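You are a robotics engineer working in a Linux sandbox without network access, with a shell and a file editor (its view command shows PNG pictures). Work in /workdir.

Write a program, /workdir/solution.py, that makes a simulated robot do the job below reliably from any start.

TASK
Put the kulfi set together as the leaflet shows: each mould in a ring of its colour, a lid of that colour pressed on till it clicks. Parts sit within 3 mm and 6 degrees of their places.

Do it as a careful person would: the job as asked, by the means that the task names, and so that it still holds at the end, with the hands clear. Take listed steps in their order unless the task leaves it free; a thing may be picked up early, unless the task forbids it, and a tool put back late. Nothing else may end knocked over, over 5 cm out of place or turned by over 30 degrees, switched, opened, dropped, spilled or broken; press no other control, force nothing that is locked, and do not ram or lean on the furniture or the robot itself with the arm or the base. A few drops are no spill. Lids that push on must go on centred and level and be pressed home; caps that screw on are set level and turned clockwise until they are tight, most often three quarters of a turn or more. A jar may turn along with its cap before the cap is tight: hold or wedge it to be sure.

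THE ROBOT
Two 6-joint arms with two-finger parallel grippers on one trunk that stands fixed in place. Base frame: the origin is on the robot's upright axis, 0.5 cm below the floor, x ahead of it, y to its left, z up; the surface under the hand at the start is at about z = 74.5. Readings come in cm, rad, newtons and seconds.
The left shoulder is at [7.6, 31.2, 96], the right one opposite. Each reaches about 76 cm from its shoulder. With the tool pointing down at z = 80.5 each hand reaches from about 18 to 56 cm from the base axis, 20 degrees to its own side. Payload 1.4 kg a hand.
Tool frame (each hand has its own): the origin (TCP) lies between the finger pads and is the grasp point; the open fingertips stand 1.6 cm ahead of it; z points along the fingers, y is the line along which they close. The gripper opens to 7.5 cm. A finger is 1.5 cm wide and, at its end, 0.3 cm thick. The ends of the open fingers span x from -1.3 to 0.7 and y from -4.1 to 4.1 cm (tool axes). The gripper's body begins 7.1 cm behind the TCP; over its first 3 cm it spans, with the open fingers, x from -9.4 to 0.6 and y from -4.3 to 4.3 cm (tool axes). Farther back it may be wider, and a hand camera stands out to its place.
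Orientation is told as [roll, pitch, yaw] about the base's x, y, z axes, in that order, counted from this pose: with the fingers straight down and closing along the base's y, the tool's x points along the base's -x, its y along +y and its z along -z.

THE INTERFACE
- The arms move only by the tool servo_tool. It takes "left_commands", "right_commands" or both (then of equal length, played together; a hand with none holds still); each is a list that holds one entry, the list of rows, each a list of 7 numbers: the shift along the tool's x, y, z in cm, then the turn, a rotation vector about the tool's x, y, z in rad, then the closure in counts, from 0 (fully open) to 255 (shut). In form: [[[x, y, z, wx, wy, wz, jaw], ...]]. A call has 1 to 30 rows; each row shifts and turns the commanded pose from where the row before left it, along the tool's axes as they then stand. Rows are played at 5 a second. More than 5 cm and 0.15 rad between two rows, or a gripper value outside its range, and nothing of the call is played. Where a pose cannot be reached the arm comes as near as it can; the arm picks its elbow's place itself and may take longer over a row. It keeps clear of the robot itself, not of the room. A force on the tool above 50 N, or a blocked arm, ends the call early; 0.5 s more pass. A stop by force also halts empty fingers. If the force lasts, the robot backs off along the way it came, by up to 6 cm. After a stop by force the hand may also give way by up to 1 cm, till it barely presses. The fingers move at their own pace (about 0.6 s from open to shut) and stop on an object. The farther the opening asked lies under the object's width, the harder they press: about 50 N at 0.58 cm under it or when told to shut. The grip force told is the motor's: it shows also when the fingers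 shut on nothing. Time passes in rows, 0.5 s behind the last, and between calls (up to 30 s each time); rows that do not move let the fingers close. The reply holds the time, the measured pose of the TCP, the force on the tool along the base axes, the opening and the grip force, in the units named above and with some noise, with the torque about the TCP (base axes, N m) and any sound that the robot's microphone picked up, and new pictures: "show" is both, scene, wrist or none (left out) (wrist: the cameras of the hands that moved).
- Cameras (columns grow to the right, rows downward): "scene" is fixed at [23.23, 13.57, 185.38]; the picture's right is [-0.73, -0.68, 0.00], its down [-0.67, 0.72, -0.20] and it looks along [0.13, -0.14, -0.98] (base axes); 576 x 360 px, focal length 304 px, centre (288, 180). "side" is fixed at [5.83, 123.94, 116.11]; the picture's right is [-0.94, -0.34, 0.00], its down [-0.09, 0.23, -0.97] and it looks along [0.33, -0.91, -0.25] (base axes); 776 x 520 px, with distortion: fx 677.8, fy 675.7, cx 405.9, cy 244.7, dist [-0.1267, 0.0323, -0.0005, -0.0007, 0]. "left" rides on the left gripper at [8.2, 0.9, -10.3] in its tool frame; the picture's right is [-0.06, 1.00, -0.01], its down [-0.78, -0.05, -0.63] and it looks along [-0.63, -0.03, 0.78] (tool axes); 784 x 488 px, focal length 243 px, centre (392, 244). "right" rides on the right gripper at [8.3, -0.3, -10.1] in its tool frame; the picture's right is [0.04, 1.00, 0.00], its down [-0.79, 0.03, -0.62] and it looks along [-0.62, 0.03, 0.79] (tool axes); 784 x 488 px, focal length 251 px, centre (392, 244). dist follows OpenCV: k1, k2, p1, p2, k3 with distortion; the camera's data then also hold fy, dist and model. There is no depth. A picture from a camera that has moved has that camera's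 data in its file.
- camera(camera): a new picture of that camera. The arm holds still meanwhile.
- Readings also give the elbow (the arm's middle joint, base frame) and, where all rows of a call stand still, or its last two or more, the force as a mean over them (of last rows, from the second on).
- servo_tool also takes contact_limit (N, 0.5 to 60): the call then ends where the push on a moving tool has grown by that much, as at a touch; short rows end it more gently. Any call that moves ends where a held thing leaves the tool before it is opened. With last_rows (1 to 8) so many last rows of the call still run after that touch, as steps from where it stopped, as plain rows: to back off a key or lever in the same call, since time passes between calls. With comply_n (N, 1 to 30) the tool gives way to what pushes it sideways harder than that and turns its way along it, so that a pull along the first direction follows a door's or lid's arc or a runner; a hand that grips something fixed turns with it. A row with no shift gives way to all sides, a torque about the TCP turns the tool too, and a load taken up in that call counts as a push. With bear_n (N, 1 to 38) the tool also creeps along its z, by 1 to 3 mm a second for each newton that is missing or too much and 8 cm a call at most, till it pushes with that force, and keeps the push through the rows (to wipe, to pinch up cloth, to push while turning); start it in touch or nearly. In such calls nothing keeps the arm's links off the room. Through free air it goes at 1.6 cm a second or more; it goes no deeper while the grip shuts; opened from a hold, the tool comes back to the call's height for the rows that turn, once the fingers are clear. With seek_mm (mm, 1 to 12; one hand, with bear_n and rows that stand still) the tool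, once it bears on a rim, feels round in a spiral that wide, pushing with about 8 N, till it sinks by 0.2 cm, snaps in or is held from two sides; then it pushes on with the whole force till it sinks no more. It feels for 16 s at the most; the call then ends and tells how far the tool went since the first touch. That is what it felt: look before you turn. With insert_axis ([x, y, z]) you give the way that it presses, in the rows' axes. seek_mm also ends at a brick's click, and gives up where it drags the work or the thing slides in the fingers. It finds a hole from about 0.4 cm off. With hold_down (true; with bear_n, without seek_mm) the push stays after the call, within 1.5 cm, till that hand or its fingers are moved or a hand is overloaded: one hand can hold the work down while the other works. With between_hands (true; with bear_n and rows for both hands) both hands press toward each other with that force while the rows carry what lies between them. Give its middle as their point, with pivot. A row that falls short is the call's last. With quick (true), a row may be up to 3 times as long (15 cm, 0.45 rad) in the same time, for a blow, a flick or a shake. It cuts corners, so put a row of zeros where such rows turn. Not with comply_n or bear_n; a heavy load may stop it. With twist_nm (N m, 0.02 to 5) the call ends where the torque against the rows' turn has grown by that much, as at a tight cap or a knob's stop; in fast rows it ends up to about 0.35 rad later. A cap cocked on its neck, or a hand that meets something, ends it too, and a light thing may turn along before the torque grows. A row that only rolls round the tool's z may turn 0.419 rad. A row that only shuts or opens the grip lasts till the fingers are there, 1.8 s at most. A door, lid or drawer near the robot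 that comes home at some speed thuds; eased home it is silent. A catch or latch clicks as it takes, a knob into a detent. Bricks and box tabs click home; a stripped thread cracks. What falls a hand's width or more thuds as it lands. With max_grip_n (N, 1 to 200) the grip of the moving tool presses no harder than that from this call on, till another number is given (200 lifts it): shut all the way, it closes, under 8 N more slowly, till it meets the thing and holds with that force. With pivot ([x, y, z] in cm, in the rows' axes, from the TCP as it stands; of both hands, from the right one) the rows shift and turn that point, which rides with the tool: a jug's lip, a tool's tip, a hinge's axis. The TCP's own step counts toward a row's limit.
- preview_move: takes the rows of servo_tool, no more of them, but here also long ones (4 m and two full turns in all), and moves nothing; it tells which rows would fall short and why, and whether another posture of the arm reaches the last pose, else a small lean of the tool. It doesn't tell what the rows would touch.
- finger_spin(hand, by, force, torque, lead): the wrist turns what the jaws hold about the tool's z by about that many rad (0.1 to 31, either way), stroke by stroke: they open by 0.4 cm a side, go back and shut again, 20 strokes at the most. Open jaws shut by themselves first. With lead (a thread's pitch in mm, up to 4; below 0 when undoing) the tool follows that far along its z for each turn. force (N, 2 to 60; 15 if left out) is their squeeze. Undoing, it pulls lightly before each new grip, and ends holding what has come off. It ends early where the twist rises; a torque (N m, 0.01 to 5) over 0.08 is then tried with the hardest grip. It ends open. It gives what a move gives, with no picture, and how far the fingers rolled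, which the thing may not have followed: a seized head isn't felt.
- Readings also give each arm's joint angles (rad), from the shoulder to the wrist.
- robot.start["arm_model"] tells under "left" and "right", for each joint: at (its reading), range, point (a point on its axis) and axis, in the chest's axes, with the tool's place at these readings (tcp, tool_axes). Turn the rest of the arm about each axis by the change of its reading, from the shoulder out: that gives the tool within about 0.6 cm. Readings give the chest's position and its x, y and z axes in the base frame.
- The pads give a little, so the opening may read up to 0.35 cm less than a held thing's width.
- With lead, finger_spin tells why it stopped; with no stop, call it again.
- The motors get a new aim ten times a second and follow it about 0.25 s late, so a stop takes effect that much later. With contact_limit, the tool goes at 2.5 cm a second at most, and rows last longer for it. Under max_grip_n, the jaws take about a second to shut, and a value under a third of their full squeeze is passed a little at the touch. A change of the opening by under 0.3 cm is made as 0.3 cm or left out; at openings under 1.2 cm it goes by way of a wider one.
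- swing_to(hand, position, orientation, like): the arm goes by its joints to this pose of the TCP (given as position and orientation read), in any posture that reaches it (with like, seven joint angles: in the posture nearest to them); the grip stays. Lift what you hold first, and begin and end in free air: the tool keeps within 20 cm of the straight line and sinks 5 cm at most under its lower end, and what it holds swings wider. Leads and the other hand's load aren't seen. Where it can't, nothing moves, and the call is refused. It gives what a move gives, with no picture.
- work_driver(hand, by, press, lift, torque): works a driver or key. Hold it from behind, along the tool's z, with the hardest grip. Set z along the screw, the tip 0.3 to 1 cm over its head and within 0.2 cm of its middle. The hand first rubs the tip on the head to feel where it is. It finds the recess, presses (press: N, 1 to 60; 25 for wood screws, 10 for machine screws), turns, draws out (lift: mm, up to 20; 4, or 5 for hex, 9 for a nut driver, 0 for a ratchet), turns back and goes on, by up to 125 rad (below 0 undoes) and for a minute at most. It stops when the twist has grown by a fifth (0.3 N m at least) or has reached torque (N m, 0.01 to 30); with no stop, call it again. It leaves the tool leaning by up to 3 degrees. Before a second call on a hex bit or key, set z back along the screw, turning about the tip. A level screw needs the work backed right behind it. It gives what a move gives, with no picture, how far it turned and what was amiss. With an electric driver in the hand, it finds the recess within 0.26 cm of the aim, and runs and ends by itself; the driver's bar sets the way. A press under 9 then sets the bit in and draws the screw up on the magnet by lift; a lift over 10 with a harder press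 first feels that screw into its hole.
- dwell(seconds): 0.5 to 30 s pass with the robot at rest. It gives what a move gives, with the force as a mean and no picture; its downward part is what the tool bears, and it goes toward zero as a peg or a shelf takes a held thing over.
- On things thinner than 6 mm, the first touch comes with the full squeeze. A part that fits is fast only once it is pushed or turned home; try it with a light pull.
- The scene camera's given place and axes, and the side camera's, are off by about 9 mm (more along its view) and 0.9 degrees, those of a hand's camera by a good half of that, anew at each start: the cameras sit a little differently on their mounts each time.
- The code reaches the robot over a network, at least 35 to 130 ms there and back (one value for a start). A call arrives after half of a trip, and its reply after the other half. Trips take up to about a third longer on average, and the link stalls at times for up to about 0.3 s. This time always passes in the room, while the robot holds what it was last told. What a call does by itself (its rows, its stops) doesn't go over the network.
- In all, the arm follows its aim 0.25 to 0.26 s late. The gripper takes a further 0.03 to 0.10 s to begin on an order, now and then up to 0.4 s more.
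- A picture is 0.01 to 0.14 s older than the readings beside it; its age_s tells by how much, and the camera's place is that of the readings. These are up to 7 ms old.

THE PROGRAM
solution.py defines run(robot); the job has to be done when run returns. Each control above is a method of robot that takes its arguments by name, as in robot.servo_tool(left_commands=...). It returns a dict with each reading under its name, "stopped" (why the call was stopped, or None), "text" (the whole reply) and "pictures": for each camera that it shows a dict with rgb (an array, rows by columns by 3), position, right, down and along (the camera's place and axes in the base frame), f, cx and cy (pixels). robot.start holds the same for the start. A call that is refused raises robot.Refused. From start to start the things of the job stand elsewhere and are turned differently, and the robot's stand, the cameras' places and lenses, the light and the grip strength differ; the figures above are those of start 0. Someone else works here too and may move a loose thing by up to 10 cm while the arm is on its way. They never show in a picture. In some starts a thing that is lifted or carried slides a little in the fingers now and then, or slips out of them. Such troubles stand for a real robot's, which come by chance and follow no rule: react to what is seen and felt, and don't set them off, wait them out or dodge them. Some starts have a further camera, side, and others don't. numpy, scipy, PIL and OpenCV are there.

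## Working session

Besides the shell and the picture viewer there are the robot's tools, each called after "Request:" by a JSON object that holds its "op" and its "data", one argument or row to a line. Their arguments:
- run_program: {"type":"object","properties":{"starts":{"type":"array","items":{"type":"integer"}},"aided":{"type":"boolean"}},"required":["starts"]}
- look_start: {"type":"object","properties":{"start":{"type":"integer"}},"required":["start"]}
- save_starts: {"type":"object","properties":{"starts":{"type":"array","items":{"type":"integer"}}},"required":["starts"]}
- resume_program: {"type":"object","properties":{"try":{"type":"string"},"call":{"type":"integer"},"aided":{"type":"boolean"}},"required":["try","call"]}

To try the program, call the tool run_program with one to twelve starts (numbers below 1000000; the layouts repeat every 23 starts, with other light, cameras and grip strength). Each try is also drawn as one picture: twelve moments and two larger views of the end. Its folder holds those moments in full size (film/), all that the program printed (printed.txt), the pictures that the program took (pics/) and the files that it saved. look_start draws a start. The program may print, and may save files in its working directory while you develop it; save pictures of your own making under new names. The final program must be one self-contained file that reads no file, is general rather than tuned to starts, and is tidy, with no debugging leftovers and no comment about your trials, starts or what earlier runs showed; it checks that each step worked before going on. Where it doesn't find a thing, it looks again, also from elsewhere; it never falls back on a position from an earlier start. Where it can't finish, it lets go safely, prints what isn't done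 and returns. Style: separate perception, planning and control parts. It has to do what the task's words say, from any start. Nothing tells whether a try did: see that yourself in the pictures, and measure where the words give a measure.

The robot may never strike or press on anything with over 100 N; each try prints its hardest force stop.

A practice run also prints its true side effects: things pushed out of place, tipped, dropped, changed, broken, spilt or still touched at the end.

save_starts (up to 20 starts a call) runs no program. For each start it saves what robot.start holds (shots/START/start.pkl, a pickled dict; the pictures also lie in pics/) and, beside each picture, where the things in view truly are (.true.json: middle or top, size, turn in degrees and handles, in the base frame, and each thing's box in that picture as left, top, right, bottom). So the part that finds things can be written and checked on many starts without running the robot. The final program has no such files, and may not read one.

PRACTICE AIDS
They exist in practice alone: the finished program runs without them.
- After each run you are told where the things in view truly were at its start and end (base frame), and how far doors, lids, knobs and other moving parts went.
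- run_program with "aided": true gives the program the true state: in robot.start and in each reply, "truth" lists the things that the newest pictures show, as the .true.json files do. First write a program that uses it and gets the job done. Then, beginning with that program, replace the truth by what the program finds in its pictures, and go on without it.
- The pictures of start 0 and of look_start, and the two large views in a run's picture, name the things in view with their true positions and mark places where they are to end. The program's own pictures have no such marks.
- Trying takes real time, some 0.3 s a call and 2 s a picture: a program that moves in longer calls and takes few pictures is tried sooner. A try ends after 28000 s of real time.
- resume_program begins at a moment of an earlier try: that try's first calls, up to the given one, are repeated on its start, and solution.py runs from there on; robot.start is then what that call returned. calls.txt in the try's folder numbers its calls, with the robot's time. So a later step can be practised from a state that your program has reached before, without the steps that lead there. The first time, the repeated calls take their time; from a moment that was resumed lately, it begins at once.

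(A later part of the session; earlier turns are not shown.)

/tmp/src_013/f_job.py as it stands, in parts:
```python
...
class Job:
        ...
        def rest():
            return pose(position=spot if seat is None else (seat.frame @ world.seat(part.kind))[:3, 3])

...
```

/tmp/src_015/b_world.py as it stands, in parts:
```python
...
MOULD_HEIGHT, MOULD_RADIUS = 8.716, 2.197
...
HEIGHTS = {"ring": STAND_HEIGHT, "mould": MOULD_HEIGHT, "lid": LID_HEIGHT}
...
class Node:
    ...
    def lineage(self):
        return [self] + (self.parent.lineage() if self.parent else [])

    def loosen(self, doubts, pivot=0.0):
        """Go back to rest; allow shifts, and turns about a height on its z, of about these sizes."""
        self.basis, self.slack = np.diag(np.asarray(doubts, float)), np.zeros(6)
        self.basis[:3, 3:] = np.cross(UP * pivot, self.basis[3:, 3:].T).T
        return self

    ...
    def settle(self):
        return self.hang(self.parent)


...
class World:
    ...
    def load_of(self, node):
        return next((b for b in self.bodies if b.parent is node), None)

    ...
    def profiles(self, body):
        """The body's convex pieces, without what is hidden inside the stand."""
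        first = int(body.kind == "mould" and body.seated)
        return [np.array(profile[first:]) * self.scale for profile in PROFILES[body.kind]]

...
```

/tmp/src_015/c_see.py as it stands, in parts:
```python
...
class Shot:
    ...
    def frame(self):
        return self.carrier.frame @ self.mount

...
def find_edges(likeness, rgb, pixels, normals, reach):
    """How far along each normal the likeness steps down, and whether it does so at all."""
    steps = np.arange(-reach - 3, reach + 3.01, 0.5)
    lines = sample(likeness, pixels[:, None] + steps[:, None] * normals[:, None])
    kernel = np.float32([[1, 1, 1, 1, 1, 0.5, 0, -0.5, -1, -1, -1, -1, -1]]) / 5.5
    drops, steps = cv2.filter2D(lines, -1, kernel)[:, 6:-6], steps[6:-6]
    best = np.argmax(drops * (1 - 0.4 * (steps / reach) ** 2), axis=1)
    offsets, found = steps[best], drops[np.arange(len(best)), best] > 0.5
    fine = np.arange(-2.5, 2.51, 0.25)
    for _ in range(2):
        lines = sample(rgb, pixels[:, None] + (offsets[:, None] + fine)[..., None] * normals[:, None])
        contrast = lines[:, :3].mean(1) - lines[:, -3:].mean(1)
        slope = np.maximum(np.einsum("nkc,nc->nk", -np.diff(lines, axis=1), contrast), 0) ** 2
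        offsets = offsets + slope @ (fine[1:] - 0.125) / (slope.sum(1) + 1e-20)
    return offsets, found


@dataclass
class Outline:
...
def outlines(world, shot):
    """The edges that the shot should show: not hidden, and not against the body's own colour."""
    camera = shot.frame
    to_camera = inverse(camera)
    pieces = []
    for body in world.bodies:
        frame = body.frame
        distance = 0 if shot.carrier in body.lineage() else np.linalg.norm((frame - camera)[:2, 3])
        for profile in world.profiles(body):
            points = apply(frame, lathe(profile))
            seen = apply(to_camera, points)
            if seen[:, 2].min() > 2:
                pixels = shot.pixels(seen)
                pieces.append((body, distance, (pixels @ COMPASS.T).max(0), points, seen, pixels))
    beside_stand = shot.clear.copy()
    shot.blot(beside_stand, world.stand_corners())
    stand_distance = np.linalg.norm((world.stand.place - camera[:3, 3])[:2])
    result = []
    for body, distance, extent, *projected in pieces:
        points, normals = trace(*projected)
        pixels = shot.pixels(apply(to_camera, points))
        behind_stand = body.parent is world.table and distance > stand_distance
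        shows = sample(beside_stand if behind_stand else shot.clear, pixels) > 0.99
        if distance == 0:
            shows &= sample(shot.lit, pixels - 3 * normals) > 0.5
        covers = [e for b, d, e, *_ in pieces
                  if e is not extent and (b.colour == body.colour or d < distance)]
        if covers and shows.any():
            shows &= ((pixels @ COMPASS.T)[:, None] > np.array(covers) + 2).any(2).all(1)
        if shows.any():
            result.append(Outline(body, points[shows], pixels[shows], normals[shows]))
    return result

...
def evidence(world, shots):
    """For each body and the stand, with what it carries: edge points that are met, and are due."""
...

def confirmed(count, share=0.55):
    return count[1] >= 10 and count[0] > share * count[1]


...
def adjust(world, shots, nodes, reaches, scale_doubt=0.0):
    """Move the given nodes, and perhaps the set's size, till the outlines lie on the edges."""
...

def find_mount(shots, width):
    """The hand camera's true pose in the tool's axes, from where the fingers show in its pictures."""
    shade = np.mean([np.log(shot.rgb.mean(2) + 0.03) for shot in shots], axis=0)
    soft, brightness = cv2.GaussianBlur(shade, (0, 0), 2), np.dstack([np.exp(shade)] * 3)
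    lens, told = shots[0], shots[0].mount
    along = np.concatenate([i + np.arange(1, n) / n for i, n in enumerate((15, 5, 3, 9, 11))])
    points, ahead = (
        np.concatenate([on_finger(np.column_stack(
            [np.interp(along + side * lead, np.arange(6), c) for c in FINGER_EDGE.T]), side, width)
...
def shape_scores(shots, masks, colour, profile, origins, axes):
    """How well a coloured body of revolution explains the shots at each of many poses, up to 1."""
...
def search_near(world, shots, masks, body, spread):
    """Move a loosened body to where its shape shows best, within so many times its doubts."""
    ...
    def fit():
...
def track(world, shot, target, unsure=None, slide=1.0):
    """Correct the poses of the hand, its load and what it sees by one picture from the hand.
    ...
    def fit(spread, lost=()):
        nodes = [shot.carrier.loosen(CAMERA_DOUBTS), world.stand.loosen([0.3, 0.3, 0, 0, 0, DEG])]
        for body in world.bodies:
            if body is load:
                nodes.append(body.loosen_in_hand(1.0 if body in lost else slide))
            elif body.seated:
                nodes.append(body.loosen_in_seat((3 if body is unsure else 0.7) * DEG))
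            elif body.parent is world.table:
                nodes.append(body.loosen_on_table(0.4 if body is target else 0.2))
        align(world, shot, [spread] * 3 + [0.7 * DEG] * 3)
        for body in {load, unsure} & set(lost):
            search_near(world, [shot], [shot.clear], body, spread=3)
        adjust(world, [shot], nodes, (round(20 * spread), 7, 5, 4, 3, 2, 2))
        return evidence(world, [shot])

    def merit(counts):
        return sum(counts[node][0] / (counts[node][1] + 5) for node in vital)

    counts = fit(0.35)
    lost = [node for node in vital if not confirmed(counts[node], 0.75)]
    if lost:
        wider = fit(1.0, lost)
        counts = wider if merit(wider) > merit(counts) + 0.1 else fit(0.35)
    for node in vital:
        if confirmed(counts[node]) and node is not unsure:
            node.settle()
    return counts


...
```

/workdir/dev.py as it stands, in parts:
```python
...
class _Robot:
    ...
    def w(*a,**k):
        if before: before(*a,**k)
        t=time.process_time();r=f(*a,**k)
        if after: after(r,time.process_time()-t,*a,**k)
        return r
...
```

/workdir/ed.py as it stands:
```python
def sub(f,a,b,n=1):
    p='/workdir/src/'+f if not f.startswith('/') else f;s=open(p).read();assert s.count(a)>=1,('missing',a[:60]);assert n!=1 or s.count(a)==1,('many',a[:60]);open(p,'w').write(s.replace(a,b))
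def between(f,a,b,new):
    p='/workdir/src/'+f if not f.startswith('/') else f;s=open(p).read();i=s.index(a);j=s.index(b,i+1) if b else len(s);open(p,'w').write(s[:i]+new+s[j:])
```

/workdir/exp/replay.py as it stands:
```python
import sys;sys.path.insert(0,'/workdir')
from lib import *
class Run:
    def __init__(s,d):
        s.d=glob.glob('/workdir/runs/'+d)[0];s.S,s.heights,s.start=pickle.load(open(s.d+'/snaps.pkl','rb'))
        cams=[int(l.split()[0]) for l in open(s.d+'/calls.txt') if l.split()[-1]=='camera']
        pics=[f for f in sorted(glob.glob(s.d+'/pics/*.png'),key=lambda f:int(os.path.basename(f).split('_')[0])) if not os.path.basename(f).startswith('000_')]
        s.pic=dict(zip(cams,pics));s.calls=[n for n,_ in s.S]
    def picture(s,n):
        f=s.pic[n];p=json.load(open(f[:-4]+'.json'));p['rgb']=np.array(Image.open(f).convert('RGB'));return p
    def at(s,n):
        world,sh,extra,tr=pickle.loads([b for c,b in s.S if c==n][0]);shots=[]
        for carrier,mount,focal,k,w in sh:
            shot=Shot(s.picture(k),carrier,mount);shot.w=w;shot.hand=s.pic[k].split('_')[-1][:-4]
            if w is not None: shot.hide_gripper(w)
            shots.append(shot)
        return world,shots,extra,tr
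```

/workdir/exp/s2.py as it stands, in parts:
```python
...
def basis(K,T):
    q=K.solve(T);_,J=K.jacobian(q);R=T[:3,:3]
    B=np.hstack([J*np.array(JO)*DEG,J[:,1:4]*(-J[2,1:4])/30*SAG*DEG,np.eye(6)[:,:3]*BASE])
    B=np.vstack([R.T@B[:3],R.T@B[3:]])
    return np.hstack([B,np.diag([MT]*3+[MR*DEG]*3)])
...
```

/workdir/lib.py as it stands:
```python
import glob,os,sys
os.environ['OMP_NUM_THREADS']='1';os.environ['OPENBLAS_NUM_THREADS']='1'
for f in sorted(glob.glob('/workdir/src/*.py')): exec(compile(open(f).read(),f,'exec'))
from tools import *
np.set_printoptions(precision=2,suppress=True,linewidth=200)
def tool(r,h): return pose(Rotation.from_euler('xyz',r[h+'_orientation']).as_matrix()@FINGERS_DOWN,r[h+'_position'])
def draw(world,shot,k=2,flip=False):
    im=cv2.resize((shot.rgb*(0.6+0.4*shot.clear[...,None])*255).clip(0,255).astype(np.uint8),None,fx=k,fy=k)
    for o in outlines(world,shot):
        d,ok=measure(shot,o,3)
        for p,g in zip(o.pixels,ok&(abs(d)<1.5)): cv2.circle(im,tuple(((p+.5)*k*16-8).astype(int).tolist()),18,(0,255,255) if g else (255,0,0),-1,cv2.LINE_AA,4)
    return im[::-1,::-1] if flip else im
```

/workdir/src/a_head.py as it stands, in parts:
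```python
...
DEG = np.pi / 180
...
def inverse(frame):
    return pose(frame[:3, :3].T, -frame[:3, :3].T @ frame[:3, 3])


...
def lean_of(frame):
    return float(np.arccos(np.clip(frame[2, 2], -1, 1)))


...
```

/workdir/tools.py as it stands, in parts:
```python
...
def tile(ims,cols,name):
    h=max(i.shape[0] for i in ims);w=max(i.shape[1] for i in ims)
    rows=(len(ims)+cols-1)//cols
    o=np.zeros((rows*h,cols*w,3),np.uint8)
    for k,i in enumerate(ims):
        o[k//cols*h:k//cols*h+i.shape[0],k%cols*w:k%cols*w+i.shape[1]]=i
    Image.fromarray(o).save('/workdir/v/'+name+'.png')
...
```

```bash
cd /workdir/exp; cat v2.py; time python v2.py '015*' > /tmp/a0 2>&1; cat /tmp/a0; cd ..; python - <<'EOF'
from ed import *
sub('c_see.py','''    offsets, found = steps[best], drops[np.arange(len(best)), best] > 0.5
    fine = np.arange(-2.5, 2.51, 0.25)
''','''    rough, found = steps[best], drops[np.arange(len(best)), best] > 0.5
    offsets, fine = rough, np.arange(-2.5, 2.51, 0.25)
''')
sub('c_see.py','''    return offsets, found


@dataclass''','''    return np.where(abs(offsets - rough) < 1.8, offsets, rough), found


@dataclass''')
EOF
cd exp; python v2.py '015*'
```

```text
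from replay import *
import lib,collections
rows=collections.defaultdict(list);G=float(os.environ.get('G',1));sh_=[];ims=[]
for d in sys.argv[1:]:
  for dd in sorted(glob.glob('/workdir/runs/'+d)):
    R=Run(os.path.basename(dd));seen=collections.Counter()
    for n in sorted(set(R.calls)):
        world,sh,target,tr=pickle.loads([b for c,b in R.S if c==n][0])
        if isinstance(target,str) or target is None or not tr: continue
        load=world.load_of(sh[0][0])
        if not load or world.load_of(target): continue
        hh=(load.place-(target.frame@world.seat(load.kind))[:3,3])[2]
        if hh>(3 if load.kind=='lid' else 6): continue
        seen[str(load)]+=1
        if seen[str(load)]>2: continue
        world,(shot,),target,tr=R.at(n);load=world.load_of(shot.carrier);shot.rgb=shot.rgb**G
        c=track(world,shot,target);sh_.append(c[load][0]/c[load][1])
        def near(b):
            c=[t for t in tr if t['name'].endswith(b.kind)];h=PROFILES[b.kind][-1][-1][1]*world.scale/2
            e=apply(b.frame,[0,0,h]);t=min(c,key=lambda t:np.linalg.norm(t['centre']-e));return e,np.array(t['centre']),t
        try: e,t,tt=near(load)
        except ValueError: continue
        if target.kind=='mould': e2,t2,_=near(target)
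        else:
            st=[x for x in tr if 'stand' in x['name']]
            if not st: continue
            t2=np.array(st[0]['centre']);e2=world.stand.place+UP*STAND_HEIGHT*world.scale/2
        err=(e-e2)-(t-t2);h=bearing(shot.frame[:3,2]);err=turn(-UP*h)@err
        if tt['tilt']>15: continue
        if sh_[-1]<.66 or load.kind=='lid' and abs(err[0])>.22: print(dd[-12:],n,load,err,c[load]);ims.append(draw(world,shot,2,True)[300:850,534:1034])
        rows[load.kind,load.colour].append([*err,lean_of(load.frame)/DEG-tt['tilt']])
for k,r in sorted(rows.items()): r=np.array(r);print(G,k,len(r),r.mean(0),r.std(0),abs(r).max(0))
print(np.sort(sh_)[:8])
if ims: tile(ims[:6],3,'a')
/015_start12 340 green lid [ 0.   -0.1  -0.03] [30. 46.]
/015_start12 429 yellow lid [-0.05  0.    0.06] [22. 41.]
/015_start21 208 yellow mould [ 0.05 -0.05 -0.13] [54. 83.]
1.0 ('lid', 'green') 12 [ 0.03 -0.03 -0.05  0.41] [0.07 0.05 0.08 0.76] [0.16 0.1  0.22 2.09]
1.0 ('lid', 'pink') 12 [ 0.04 -0.01 -0.05  0.16] [0.04 0.04 0.05 0.56] [0.1  0.08 0.13 1.19]
1.0 ('lid', 'yellow') 12 [-0.02  0.   -0.03  0.07] [0.06 0.05 0.06 0.67] [0.1  0.1  0.12 0.99]
1.0 ('mould', 'green') 12 [ 0.11 -0.02 -0.09 -0.19] [0.12 0.06 0.05 0.95] [0.31 0.12 0.18 2.14]
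1.0 ('mould', 'pink') 12 [ 0.03  0.03 -0.04  0.21] [0.13 0.05 0.06 0.5 ] [0.3  0.11 0.16 1.1 ]
1.0 ('mould', 'yellow') 12 [ 0.08 -0.04 -0.09  0.76] [0.12 0.05 0.09 1.8 ] [0.26 0.17 0.24 4.08]
[0.54 0.65 0.65 0.73 0.73 0.74 0.75 0.76]
/015_start12 340 green lid [ 0.04 -0.13 -0.06] [29. 46.]
/015_start12 386 green lid [ 0.38 -0.04 -0.36] [17. 23.]
/015_start12 429 yellow lid [-0.03  0.   -0.06] [22. 40.]
/015_start12 478 yellow lid [ 0.31  0.03 -0.4 ] [24. 25.]
/015_start21 208 yellow mould [ 0.05 -0.06 -0.13] [53. 83.]
/015_start21 440 yellow lid [-0.03 -0.1  -0.12] [24. 37.]
1.0 ('lid', 'green') 12 [ 0.06 -0.04 -0.1   1.02] [0.11 0.05 0.12 1.59] [0.38 0.13 0.36 4.35]
1.0 ('lid', 'pink') 12 [ 0.04 -0.01 -0.07  0.06] [0.03 0.04 0.06 0.55] [0.1  0.08 0.16 0.91]
1.0 ('lid', 'yellow') 12 [-0.   -0.01 -0.13  2.69] [0.11 0.05 0.12 2.41] [0.31 0.1  0.4  6.32]
1.0 ('mould', 'green') 12 [ 0.18 -0.02 -0.13  1.85] [0.14 0.06 0.09 2.27] [0.47 0.1  0.31 5.62]
1.0 ('mould', 'pink') 12 [ 0.04  0.03 -0.04  0.18] [0.14 0.05 0.07 0.54] [0.3  0.11 0.2  1.1 ]
1.0 ('mould', 'yellow') 12 [ 0.37 -0.05 -0.22  4.71] [0.22 0.07 0.1  3.54] [ 0.73  0.19  0.43 10.08]
[0.55 0.63 0.64 0.65 0.73 0.74 0.74 0.75]
real	0m14.646s
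user	0m14.455s
sys	0m0.180s
```

```bash
cd /workdir; python - <<'EOF'
from ed import *
sub('c_see.py','np.where(abs(offsets - rough) < 1.8, offsets, rough)','np.where(offsets > rough - 2, offsets, rough)')
EOF
cd exp; python v2.py '015*' '014*'; cd ..; python - <<'EOF'
from ed import *
sub('c_see.py','np.where(offsets > rough - 2, offsets, rough)','np.where(offsets > rough - 20, offsets, rough)')
EOF
cd exp; python v2.py '015*' '014*'
```

```text
/015_start12 340 green lid [ 0.   -0.1  -0.03] [30. 46.]
/015_start12 429 yellow lid [-0.07 -0.    0.07] [23. 41.]
/015_start21 208 yellow mould [ 0.05 -0.05 -0.13] [54. 83.]
/014_start21 114 pink mould [-0.36 -0.07  0.86] [26. 45.]
s/014_start8 1194 green lid [ 0.5   0.03 -0.33] [18. 18.]
1.0 ('lid', 'green') 22 [ 0.04 -0.   -0.06  0.31] [0.13 0.06 0.09 0.77] [0.5  0.11 0.33 2.08]
1.0 ('lid', 'pink') 24 [ 0.02 -0.   -0.07 -0.03] [0.05 0.04 0.05 0.55] [0.1  0.08 0.18 1.2 ]
1.0 ('lid', 'yellow') 23 [-0.01  0.01 -0.04 -0.18] [0.07 0.05 0.05 0.75] [0.15 0.1  0.12 1.95]
1.0 ('mould', 'green') 24 [ 0.12  0.   -0.13 -0.13] [0.15 0.07 0.07 0.91] [0.4  0.13 0.28 2.14]
1.0 ('mould', 'pink') 24 [ 0.04  0.   -0.05  0.05] [0.16 0.06 0.21 0.85] [0.36 0.11 0.86 2.43]
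1.0 ('mould', 'yellow') 24 [ 0.06 -0.04 -0.14 -0.15] [0.14 0.06 0.1  1.85] [0.35 0.17 0.34 4.08]
[0.56 0.58 0.65 0.65 0.67 0.67 0.73 0.73]
/015_start12 340 green lid [ 0.   -0.1  -0.03] [30. 46.]
/015_start12 429 yellow lid [-0.05  0.    0.06] [22. 41.]
/015_start21 208 yellow mould [ 0.05 -0.05 -0.13] [54. 83.]
/014_start21 114 pink mould [-0.36 -0.07  0.86] [26. 45.]
s/014_start8 1194 green lid [ 0.5   0.03 -0.33] [18. 18.]
1.0 ('lid', 'green') 22 [ 0.04 -0.   -0.06  0.28] [0.13 0.06 0.09 0.74] [0.5  0.11 0.33 2.09]
1.0 ('lid', 'pink') 24 [ 0.02 -0.   -0.07 -0.03] [0.05 0.04 0.05 0.55] [0.1  0.08 0.18 1.19]
1.0 ('lid', 'yellow') 23 [-0.01  0.01 -0.04 -0.17] [0.06 0.05 0.05 0.74] [0.15 0.1  0.12 1.95]
1.0 ('mould', 'green') 24 [ 0.12  0.   -0.13 -0.14] [0.15 0.07 0.07 0.91] [0.4  0.13 0.28 2.14]
1.0 ('mould', 'pink') 24 [ 0.04  0.   -0.05  0.04] [0.16 0.06 0.21 0.85] [0.36 0.11 0.86 2.43]
1.0 ('mould', 'yellow') 24 [ 0.06 -0.04 -0.14 -0.17] [0.15 0.06 0.1  1.86] [0.35 0.17 0.34 4.08]
[0.54 0.58 0.65 0.65 0.67 0.69 0.73 0.73]
```

View /workdir/v/a.png

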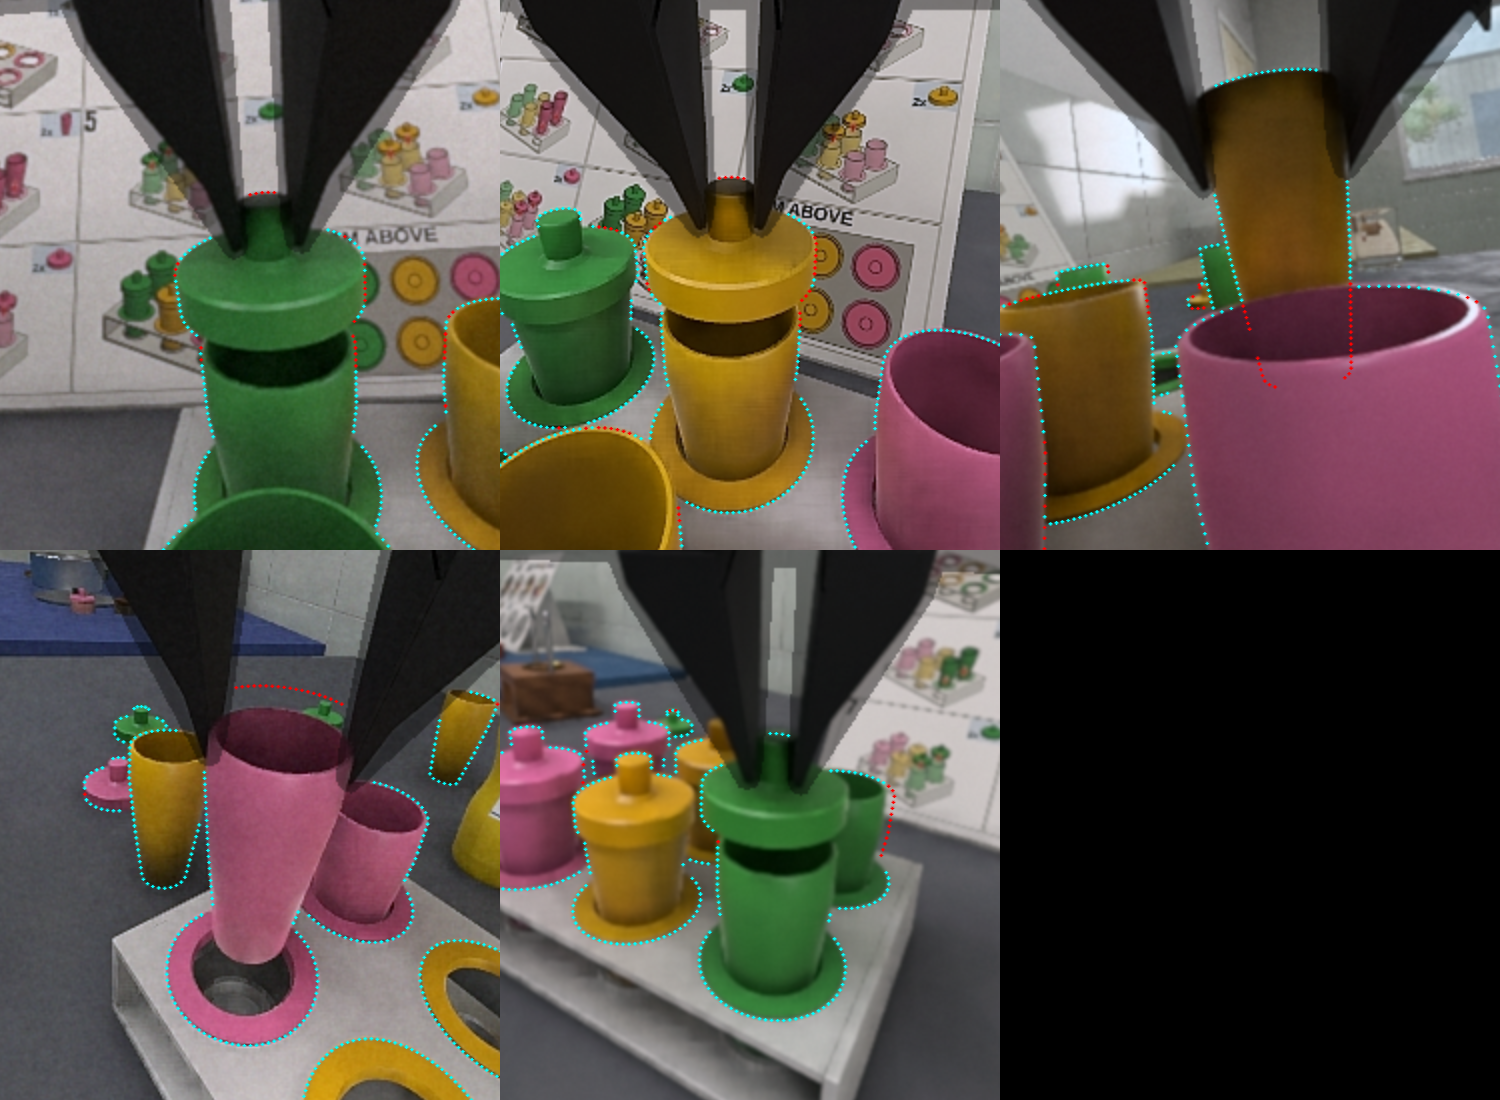

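```bash
cd /workdir; python - <<'EOF'
from ed import *
sub('c_see.py','np.where(offsets > rough - 20, offsets, rough)','np.where(offsets > rough - 2, offsets, rough)')
EOF
awk '$1>=80 && $1<=130' runs/014_start21/trace.txt | grep -v " mv " | cut -c1-200; for s in 015_start9 015_start21 014_start9; do echo $s; grep "load" runs/$s/trace.txt | sed 's/track cam.*load/load/' | cut -c1-70 | paste - - ; done
```

```text
  88     glide [-0.04 -0.04 -0.12  0.1   0.57 -0.06] 
  89    track cam [-0.27 -0.16  0.36  0.06  0.37 -0.16] tgt [ 59.36 -24.8   73.82] 70/72 70/72 REFUTED yellow mould [ 7. 56.]
  97     glide [-0.   -0.02 -0.01  0.09  0.73 -0.13] 
 102    track cam [ 0.02 -0.4   0.5   0.39  0.48  0.02] tgt [41.17  9.31 73.82] 70/70 272/272 load [ 3.79 -0.01  6.79] 26.1 50/69 tilt 1.3 5
 113     glide [ 0.04  0.03 -0.09  0.45  0.06 -0.22] 
 114    track cam [-0.01 -0.39  0.46  0.48  0.48  0.05] tgt [41.13  9.3  73.82] 59/59 336/336 load [ 3.46 -0.03  7.97] 21.5 45/45 tilt 4.3 4
 125     glide [-0.09 -0.   -0.07 -2.9   3.34 -0.02] 
 128    track cam [ 0.01 -0.4   0.56  0.43  0.62  0.03] tgt [41.1   9.31 74.56] 30/31 359/360 seat [-0.02 -0.02  0.03 -0.23  0.03]
 128 PLAN 1.0s yellow mould [42.54 19.64] left t20 h-16 c0.0 -> left t20 h-44 c0.1 None
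015_start9
  46    load [ 1.97 -0.06  6.85] 19.5 45/74 tilt 0.8 1	  56    load [ 1.75 -0.03  6.98] 18.0 44/50 tilt 1.6 1
  93    load [3.46 0.02 6.33] 32.0 68/76 tilt 1.3 1	 103    load [3.37 0.04 6.46] 30.9 46/51 tilt 0.0 1
 141    load [2.14 0.03 6.77] 19.6 69/69 tilt 1.5 1	 152    load [2.14 0.01 6.77] 19.5 50/50 tilt 1.0 1
 188    load [ 2.82 -0.03  6.66] 26.1 66/71 tilt 1.6 1	 199    load [2.77 0.07 6.72] 26.1 45/50 tilt 0.4 1
 234    load [2.95 0.19 6.04] 32.3 77/86 tilt 3.1 3	 244    load [2.87 0.2  6.11] 31.7 69/70 tilt 0.5 1
 284    load [3.54 0.19 6.23] 35.5 62/65 tilt 4.0 1	 295    load [3.45 0.19 6.28] 34.9 45/45 tilt 1.1 3
 331    load [0.35 0.   2.85] 19.4 51/56 tilt 0.4 0	 339    load [ 0.37 -0.    2.84] 19.7 29/34 tilt 0.4 0
 377    load [0.69 0.   2.8 ] 21.8 46/49 tilt 0.7 0	 385    load [0.7  0.   2.81] 21.8 16/20 tilt 0.2 1
 423    load [0.63 0.   2.9 ] 20.8 51/53 tilt 1.5 1	 432    load [0.63 0.   2.9 ] 20.8 36/36 tilt 0.4 1
 474    load [ 0.67 -0.02  2.73] 26.4 49/49 tilt 0.8 1	 482    load [ 0.68 -0.01  2.73] 26.5 23/23 tilt 0.7 0
 527    load [ 0.73 -0.02  2.87] 26.5 57/57 tilt 1.4 1	 535    load [ 0.72 -0.03  2.9 ] 26.1 33/34 tilt 0.5 0
 578    load [0.57 0.01 2.9 ] 25.7 38/45 tilt 1.0 1	 587    load [0.57 0.02 2.88] 25.9 17/22 tilt 0.3 0
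015_start21
  47    load [2.01 0.08 6.53] 19.6 69/72 tilt 1.2 0	  58    load [2.04 0.05 6.53] 20.1 47/50 tilt 0.5 1
  96    load [ 3.56 -0.09  5.85] 33.0 65/66 tilt 1.8 2	 109    load [ 3.68 -0.14  5.75] 33.6 42/45 tilt 0.8 2
 145    load [2.22 0.07 6.93] 20.1 53/72 tilt 1.5 1	 156    load [2.22 0.05 6.94] 20.1 41/48 tilt 0.5 0
 197    load [ 5.65 -0.09  4.14] 60.3 98/98 tilt 4.7 1	 208    load [ 5.64 -0.07  4.16] 60.1 53/83 tilt 0.7 4
 245    load [ 2.27 -0.07  6.84] 20.2 75/75 tilt 1.7 1	 255    load [ 2.22 -0.06  6.87] 19.9 44/44 tilt 0.4 1
 292    load [ 3.85 -0.    5.75] 37.6 67/70 tilt 0.9 0	 303    load [3.73 0.01 5.87] 36.8 45/46 tilt 0.5 0
 340    load [0.52 0.01 2.79] 19.7 53/55 tilt 0.8 0	 349    load [0.54 0.   2.8 ] 20.0 32/32 tilt 0.6 0
 385    load [0.62 0.   2.94] 20.4 33/35 tilt 1.6 1	 392    load [0.62 0.   2.94] 20.4 18/18 tilt 1.0 0
 432    load [ 0.87 -0.01  2.88] 26.6 42/58 tilt 0.6 0	 440    load [0.85 0.   2.91] 26.3 27/36 tilt 0.4 0
 478    load [0.54 0.   2.81] 20.2 38/40 tilt 0.6 0	 488    load [0.55 0.01 2.8 ] 20.3 16/19 tilt 0.7 1
 524    load [ 0.82 -0.01  2.95] 26.9 43/44 tilt 2.9 2	 534    load [ 0.81 -0.01  2.95] 27.1 31/32 tilt 0.4 1
 581    load [ 1.11 -0.02  2.57] 41.9 54/55 tilt 0.6 1	 590    load [ 1.1  -0.02  2.59] 41.8 32/34 tilt 0.7 1
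014_start9
  47    load [ 1.23 -0.13  7.33] 15.5 49/69 tilt 4.6 2	  59    load [ 1.3  -0.12  7.35] 17.4 43/48 tilt 1.7 5
  99    load [1.46 0.05 7.1 ] 16.7 48/66 tilt 0.9 4	 114    load [1.48 0.07 7.14] 18.5 43/46 tilt 0.9 3
 154    load [1.55 0.22 7.12] 16.0 49/68 tilt 1.6 3	 168    load [1.51 0.25 7.19] 16.9 41/47 tilt 0.9 4
 205    load [1.7  0.21 7.07] 16.8 45/70 tilt 0.9 4	 218    load [1.64 0.24 7.17] 17.8 43/48 tilt 1.2 3
 255    load [1.65 0.3  6.94] 17.3 47/69 tilt 1.5 4	 268    load [1.52 0.31 7.07] 17.6 46/50 tilt 1.2 3
 307    load [3.13 0.21 6.56] 32.2 70/75 tilt 2.0 1	 319    load [2.84 0.25 6.85] 29.7 53/53 tilt 2.3 0
 356    load [1.65 0.11 7.17] 16.1 52/67 tilt 1.4 2	 370    load [1.56 0.09 7.27] 16.4 41/41 tilt 0.5 3
 406    load [1.86 0.08 7.12] 18.4 69/71 tilt 1.7 0	 419    load [1.79 0.05 7.16] 17.8 48/48 tilt 1.0 1
 458    load [ 2.13 -0.01  6.67] 25.5 59/62 tilt 2.7 3	 470    load [1.79 0.08 6.93] 23.4 45/48 tilt 1.8 1
 507    load [2.84 0.14 6.42] 33.3 80/98 tilt 3.7 2	 520    load [2.55 0.18 6.69] 31.4 73/74 tilt 1.7 1
 563    load [1.62 0.09 6.76] 19.4 53/71 tilt 2.0 3	 574    load [1.44 0.13 6.84] 17.0 48/49 tilt 1.9 1
 611    load [1.78 0.01 6.81] 22.1 57/72 tilt 1.5 1	 622    load [1.54 0.04 6.93] 19.0 49/50 tilt 2.4 2
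 752    load [0.4  0.01 3.19] 20.1 51/56 tilt 0.4 1	 762    load [0.44 0.01 3.14] 21.2 29/34 tilt 1.0 0
 802    load [0.6  0.03 3.11] 21.8 35/39 tilt 1.5 1	 813    load [0.61 0.03 3.08] 22.2 16/20 tilt 0.7 2
 852    load [0.33 0.02 2.88] 21.1 47/49 tilt 1.8 1	 863    load [0.31 0.01 2.89] 19.6 32/32 tilt 2.7 2
 906    load [ 0.6  -0.02  2.85] 26.4 40/43 tilt 1.6 1	 915    load [0.51 0.01 3.  ] 24.8 20/22 tilt 1.4 1
 959    load [ 0.25 -0.03  3.18] 20.2 54/54 tilt 0.5 1 REFUTED green m	 966    load [ 0.26 -0.02  3.16] 20.6 31/31 tilt 2.2 2
 977    load [ 0.28 -0.02  3.14] 20.8 42/43 tilt 1.9 1	 987    load [ 0.27 -0.03  3.16] 21.2 32/33 tilt 0.2 1
 997    load [ 0.24 -0.04  3.2 ] 20.2 54/54 tilt 2.3 3 REFUTED green m	1002    load [ 0.28 -0.03  3.14] 20.6 32/33 tilt 2.5 2
1018    load [ 0.27 -0.04  3.17] 20.7 55/55 tilt 0.8 0 REFUTED green m	1026    load [ 0.26 -0.04  3.18] 21.0 33/33 tilt 1.3 1
1043    load [ 0.26 -0.04  3.17] 20.6 55/55 tilt 1.1 2 REFUTED green m	1052    load [ 0.28 -0.03  3.15] 21.2 31/32 tilt 2.0 1
1064    load [ 0.25 -0.04  3.17] 20.3 54/54 tilt 1.1 2 REFUTED green m	1073    load [ 0.28 -0.03  3.15] 21.2 32/33 tilt 1.7 1
1086    load [ 0.26 -0.04  3.17] 20.7 52/53 tilt 0.6 1 REFUTED green m	1093    load [ 0.29 -0.03  3.14] 21.1 30/31 tilt 1.5 1
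1105    load [ 0.27 -0.04  3.16] 20.7 54/54 tilt 0.4 1 REFUTED green m	1114    load [ 0.26 -0.03  3.16] 20.9 32/32 tilt 0.7 1
1127    load [ 0.25 -0.05  3.19] 20.7 55/55 tilt 1.3 2 REFUTED green m	1135    load [ 0.28 -0.04  3.16] 21.7 32/33 tilt 2.0 1
1150    load [ 0.24 -0.04  3.19] 20.4 53/53 tilt 1.4 1 REFUTED green m	1157    load [ 0.28 -0.03  3.15] 20.9 30/31 tilt 1.5 1
1171    load [ 0.27 -0.03  3.16] 20.7 53/53 tilt 0.4 1 REFUTED green m	1181    load [ 0.29 -0.03  3.15] 21.4 31/32 tilt 1.5 1
1191    load [ 0.26 -0.04  3.17] 20.6 54/54 tilt 0.5 2 REFUTED green m	1199    load [ 0.28 -0.03  3.15] 20.8 31/31 tilt 0.6 1
1212    load [ 0.25 -0.02  3.22] 20.5 54/54 tilt 0.5 1 REFUTED green m	1220    load [ 0.25 -0.02  3.2 ] 20.8 32/32 tilt 1.0 1
1229    load [ 0.24 -0.02  3.22] 20.1 52/52 tilt 0.6 1 REFUTED green m	1237    load [ 0.27 -0.01  3.18] 21.2 30/31 tilt 2.1 2
1247    load [ 0.25 -0.02  3.21] 20.4 42/42 tilt 0.7 1 REFUTED green m	1257    load [ 0.26 -0.02  3.18] 20.9 30/30 tilt 0.6 1
1279    load [ 0.25 -0.02  3.21] 20.7 54/54 tilt 0.6 0 REFUTED green m	1283    load [ 0.27 -0.01  3.17] 20.7 31/31 tilt 1.4 1
1298    load [ 0.26 -0.02  3.21] 21.0 53/54 tilt 0.3 1 REFUTED green m	1306    load [ 0.28 -0.01  3.18] 20.9 32/32 tilt 1.2 1
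1317    load [ 0.25 -0.02  3.21] 20.7 54/54 tilt 1.1 2 REFUTED green m	1323    load [ 0.27 -0.01  3.19] 20.7 33/33 tilt 1.2 2
1336    load [ 0.26 -0.02  3.2 ] 20.8 54/54 tilt 0.6 1 REFUTED green m	1342    load [ 0.27 -0.02  3.19] 21.4 32/32 tilt 2.1 2
1359    load [ 0.26 -0.02  3.19] 20.4 48/48 tilt 0.4 1 REFUTED green m	1368    load [ 0.28 -0.01  3.18] 21.3 31/32 tilt 1.1 1
1382    load [ 0.25 -0.03  3.21] 20.7 54/54 tilt 0.9 1 REFUTED green m	1391    load [ 0.28 -0.02  3.18] 21.6 32/32 tilt 1.4 1
1405    load [ 0.26 -0.02  3.19] 20.7 54/54 tilt 1.1 1 REFUTED green m	1412    load [ 0.27 -0.01  3.18] 20.7 31/31 tilt 1.0 2
1423    load [ 0.27 -0.02  3.19] 21.1 53/54 tilt 0.6 1 REFUTED green m	1429    load [ 0.28 -0.01  3.17] 20.8 32/32 tilt 1.2 2
1443    load [ 0.26 -0.02  3.2 ] 21.0 54/54 tilt 0.4 1 REFUTED green m	1450    load [ 0.28 -0.02  3.18] 21.3 31/32 tilt 1.9 2
```

```bash
cd /workdir; grep -n "rough - 2" src/c_see.py; cd exp; cat > e5.py <<'EOF'
from replay import *
import lib
R=Run('014_start21');world,(shot,),target,tr=R.at(114);load=world.load_of(shot.carrier)
f=lib.search_near;g=lib.adjust
def sn(w,s,m,b,spread):
    f(w,s,m,b,spread);print('search',b.basis@b.slack,shape_scores(s,m,b.colour,w.profiles(b)[0],b.frame[None,:3,3],b.frame[:3,2]),evidence(w,s)[b]);return b
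def ad(w,s,n,r):
    g(w,s,n,r);b=load;print('adjust',load.basis@load.slack,evidence(w,s)[load],shape_scores(s,[shot.clear],b.colour,w.profiles(b)[0],b.frame[None,:3,3],b.frame[:3,2]))
lib.search_near=sn;lib.adjust=ad
track(world,shot,target,slide=.3)
EOF
python e5.py
```

```text
89:    return np.where(offsets > rough - 2, offsets, rough), found
adjust [ 0.11 -0.    0.01 -0.   -0.01  0.  ] [26. 46.] [0.27]
search [-3.49 -0.23  0.74 -0.03  0.34  0.  ] [0.65] [15. 62.]
adjust [ 0.19 -0.02 -0.01 -0.01 -0.03  0.  ] [25. 44.] [0.27]
adjust [ 0.11 -0.    0.01 -0.   -0.01  0.  ] [26. 46.] [0.27]
```

```bash
cd /workdir; python - <<'EOF'
from ed import *
sub('c_see.py','''        distance = 0 if shot.carrier in body.lineage() else np.linalg.norm((frame - camera)[:2, 3])
''','''        distance = np.linalg.norm((frame - camera)[:2, 3]) - 2 * MOULD_RADIUS * (body in held)
''')
sub('c_see.py','''    pieces = []
    for body in world.bodies:
        frame = body.frame''','''    pieces, held = [], [body for body in world.bodies if shot.carrier in body.lineage()]
    for body in world.bodies:
        frame = body.frame''')
sub('c_see.py','''        if distance == 0:
''','''        if body in held:
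''')
sub('c_see.py','''def find_mount(''','''def refit(world, shot, body):
    """Fit a loosened body from starts far beyond its doubts, and keep the best of the fits."""
    def attempt(start):
        body.slack = start
        adjust(world, [shot], [body], (10, 6, 3, 2))
        return merit(evidence(world, [shot])[body]) - 0.01 * np.linalg.norm(body.slack), body.slack

    best = attempt(np.zeros(6))
    for _ in range(2):
        if best[0] < 0.75:
            fits = [attempt(best[1] + size * way) for size in (-6, -3, 3, 6) for way in np.eye(5, 6)]
            best = max(best, *fits, key=lambda fit: fit[0])
    body.slack = best[1]


def find_mount(''')
sub('c_see.py','''def confirmed(count''','''def merit(count):
    return count[0] / (count[1] + 8)


def confirmed(count''')
sub('c_see.py','''        for body in {load, unsure} & set(lost):
            search_near(world, [shot], [shot.clear], body, spread=3)
        adjust(world, [shot], nodes, (round(20 * spread), 7, 5, 4, 3, 2, 2))
        return evidence(world, [shot])

    def merit(counts):
        return sum(counts[node][0] / (counts[node][1] + 5) for node in vital)
''','''        adjust(world, [shot], nodes, (round(20 * spread), 7, 5, 4))
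        for body in {load, unsure} & set(lost):
            refit(world, shot, body)
        adjust(world, [shot], nodes, (3, 2, 2))
        return evidence(world, [shot])
''')
sub('c_see.py','''        counts = wider if merit(wider) > merit(counts) + 0.1 else fit(0.35)
''','''        gain = sum(merit(wider[node]) - merit(counts[node]) for node in vital)
        counts = wider if gain > 0.1 else fit(0.35)
''')
EOF
cd exp; cat > e6.py <<'EOF'
# simulated slides: perturb the believed load pose, see if track finds it back
from replay import *
import time
rng=np.random.default_rng(1);E=[];t0=time.time();ims=[]
for d in sys.argv[1:]:
    R=Run(d)
    for n in sorted(set(R.calls)):
        world,sh,target,tr=pickle.loads([b for c,b in R.S if c==n][0])
        if isinstance(target,str) or not world.load_of(sh[0][0]): continue
        world,(shot,),target,tr=R.at(n);load=world.load_of(shot.carrier)
        r0=load.rest.copy();c0=track(world,shot,target)[load];ref=load.rest.copy()
        if np.linalg.norm((ref-r0)[:3,3])>.7: print('  moved itself',d,n,load,(ref-r0)[:3,3],c0)
        m=load.kind=='mould';load.loosen([1]*6,HEIGHTS[load.kind]-1.5);load.slack=np.array([rng.normal()*.3,0,rng.uniform(.2,1.6 if m else .8),0,rng.normal()*6*DEG,0]);s=load.slack.copy();load.settle()
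        c=track(world,shot,target,slide=.3)[load];off=inverse(ref)@load.rest;e=np.linalg.norm(off[:2,3]);E.append(e)
        if e>(.4 if m else .2) or abs(off[2,3])>.4: print(d,n,load,s[[0,2,4]],'->',off[:3,3],round(lean_of(off)/DEG),c0,c);ims.append(draw(world,shot,2,True)[300:850,534:1034])
print(len(E),np.median(E),'%.1fs each'%((time.time()-t0)/len(E)))
if ims: tile(ims[:6],3,'a')
EOF
(python e6.py 015_start9 015_start12 > /tmp/a0 2>&1 & python e6.py 015_start21 015_start6 >/tmp/a1 2>&1; wait); cat /tmp/a0 /tmp/a1
```

```text
015_start9 587 green lid [ 0.08  0.49 -0.03] -> [ 0.38  0.11 -0.34] 8 [16. 22.] [20. 22.]
015_start12 111 green mould [ 0.06  0.5  -0.13] -> [ 0.46 -0.11  0.16] 4 [61. 61.] [59. 62.]
015_start12 340 green lid [0.04 0.66 0.09] -> [-0.07  0.    0.66] 5 [30. 46.] [23. 48.]
015_start12 478 yellow lid [-0.15  0.55  0.06] -> [-0.26  0.06  0.24] 3 [20. 25.] [18. 24.]
48 0.06239052198703894 1.8s each
015_start21 440 yellow lid [-0.25  0.68 -0.05] -> [-0.36 -0.07  0.16] 1 [27. 36.] [25. 38.]
  moved itself 015_start6 276 yellow mould [ 0.05 -0.61 -0.39] [83. 89.]
015_start6 480 green lid [-0.15  0.55  0.06] -> [-0.25 -0.06  0.21] 3 [19. 19.] [18. 20.]
48 0.055685268455386135 1.2s each
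```

```bash
cd /workdir; grep "^ 276\|^ 28[0-9].*track" runs/015_start6/trace.txt | cut -c1-200; cd exp; python v2.py '015*' '014*'
```

```text
 276    track cam [ 0.07  0.04  0.5  -0.7   1.17  0.18] tgt [46.05 -5.42 73.55] 56/56 244/245 load [ 2.8  -0.61  5.51] 31.7 83/89 tilt 4.4 4
 287    track cam [ 0.14 -0.1   0.49 -0.56  0.94  0.4 ] tgt [46.01 -5.37 73.55] 21/22 293/305 load [ 2.81 -0.59  5.52] 31.7 44/58 tilt 0.8 2
/015_start12 340 green lid [ 0.   -0.1  -0.03] [30. 46.]
/015_start12 429 yellow lid [-0.07 -0.    0.07] [23. 41.]
s/014_start8 1194 green lid [ 0.5   0.03 -0.33] [18. 18.]
1.0 ('lid', 'green') 22 [ 0.04 -0.   -0.06  0.31] [0.13 0.06 0.09 0.77] [0.5  0.11 0.33 2.08]
1.0 ('lid', 'pink') 24 [ 0.02 -0.   -0.07 -0.03] [0.05 0.04 0.05 0.55] [0.1  0.08 0.18 1.2 ]
1.0 ('lid', 'yellow') 23 [-0.01  0.01 -0.04 -0.18] [0.07 0.05 0.05 0.75] [0.15 0.1  0.12 1.95]
1.0 ('mould', 'green') 24 [ 0.12  0.01 -0.13 -0.13] [0.15 0.07 0.07 0.91] [0.4  0.13 0.28 2.14]
1.0 ('mould', 'pink') 24 [ 0.06  0.   -0.09  0.15] [0.13 0.06 0.08 0.68] [0.34 0.12 0.33 2.43]
1.0 ('mould', 'yellow') 24 [ 0.06 -0.04 -0.14 -0.16] [0.14 0.06 0.1  1.85] [0.35 0.17 0.34 4.08]
[0.56 0.65 0.67 0.67 0.73 0.73 0.74 0.75]
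```

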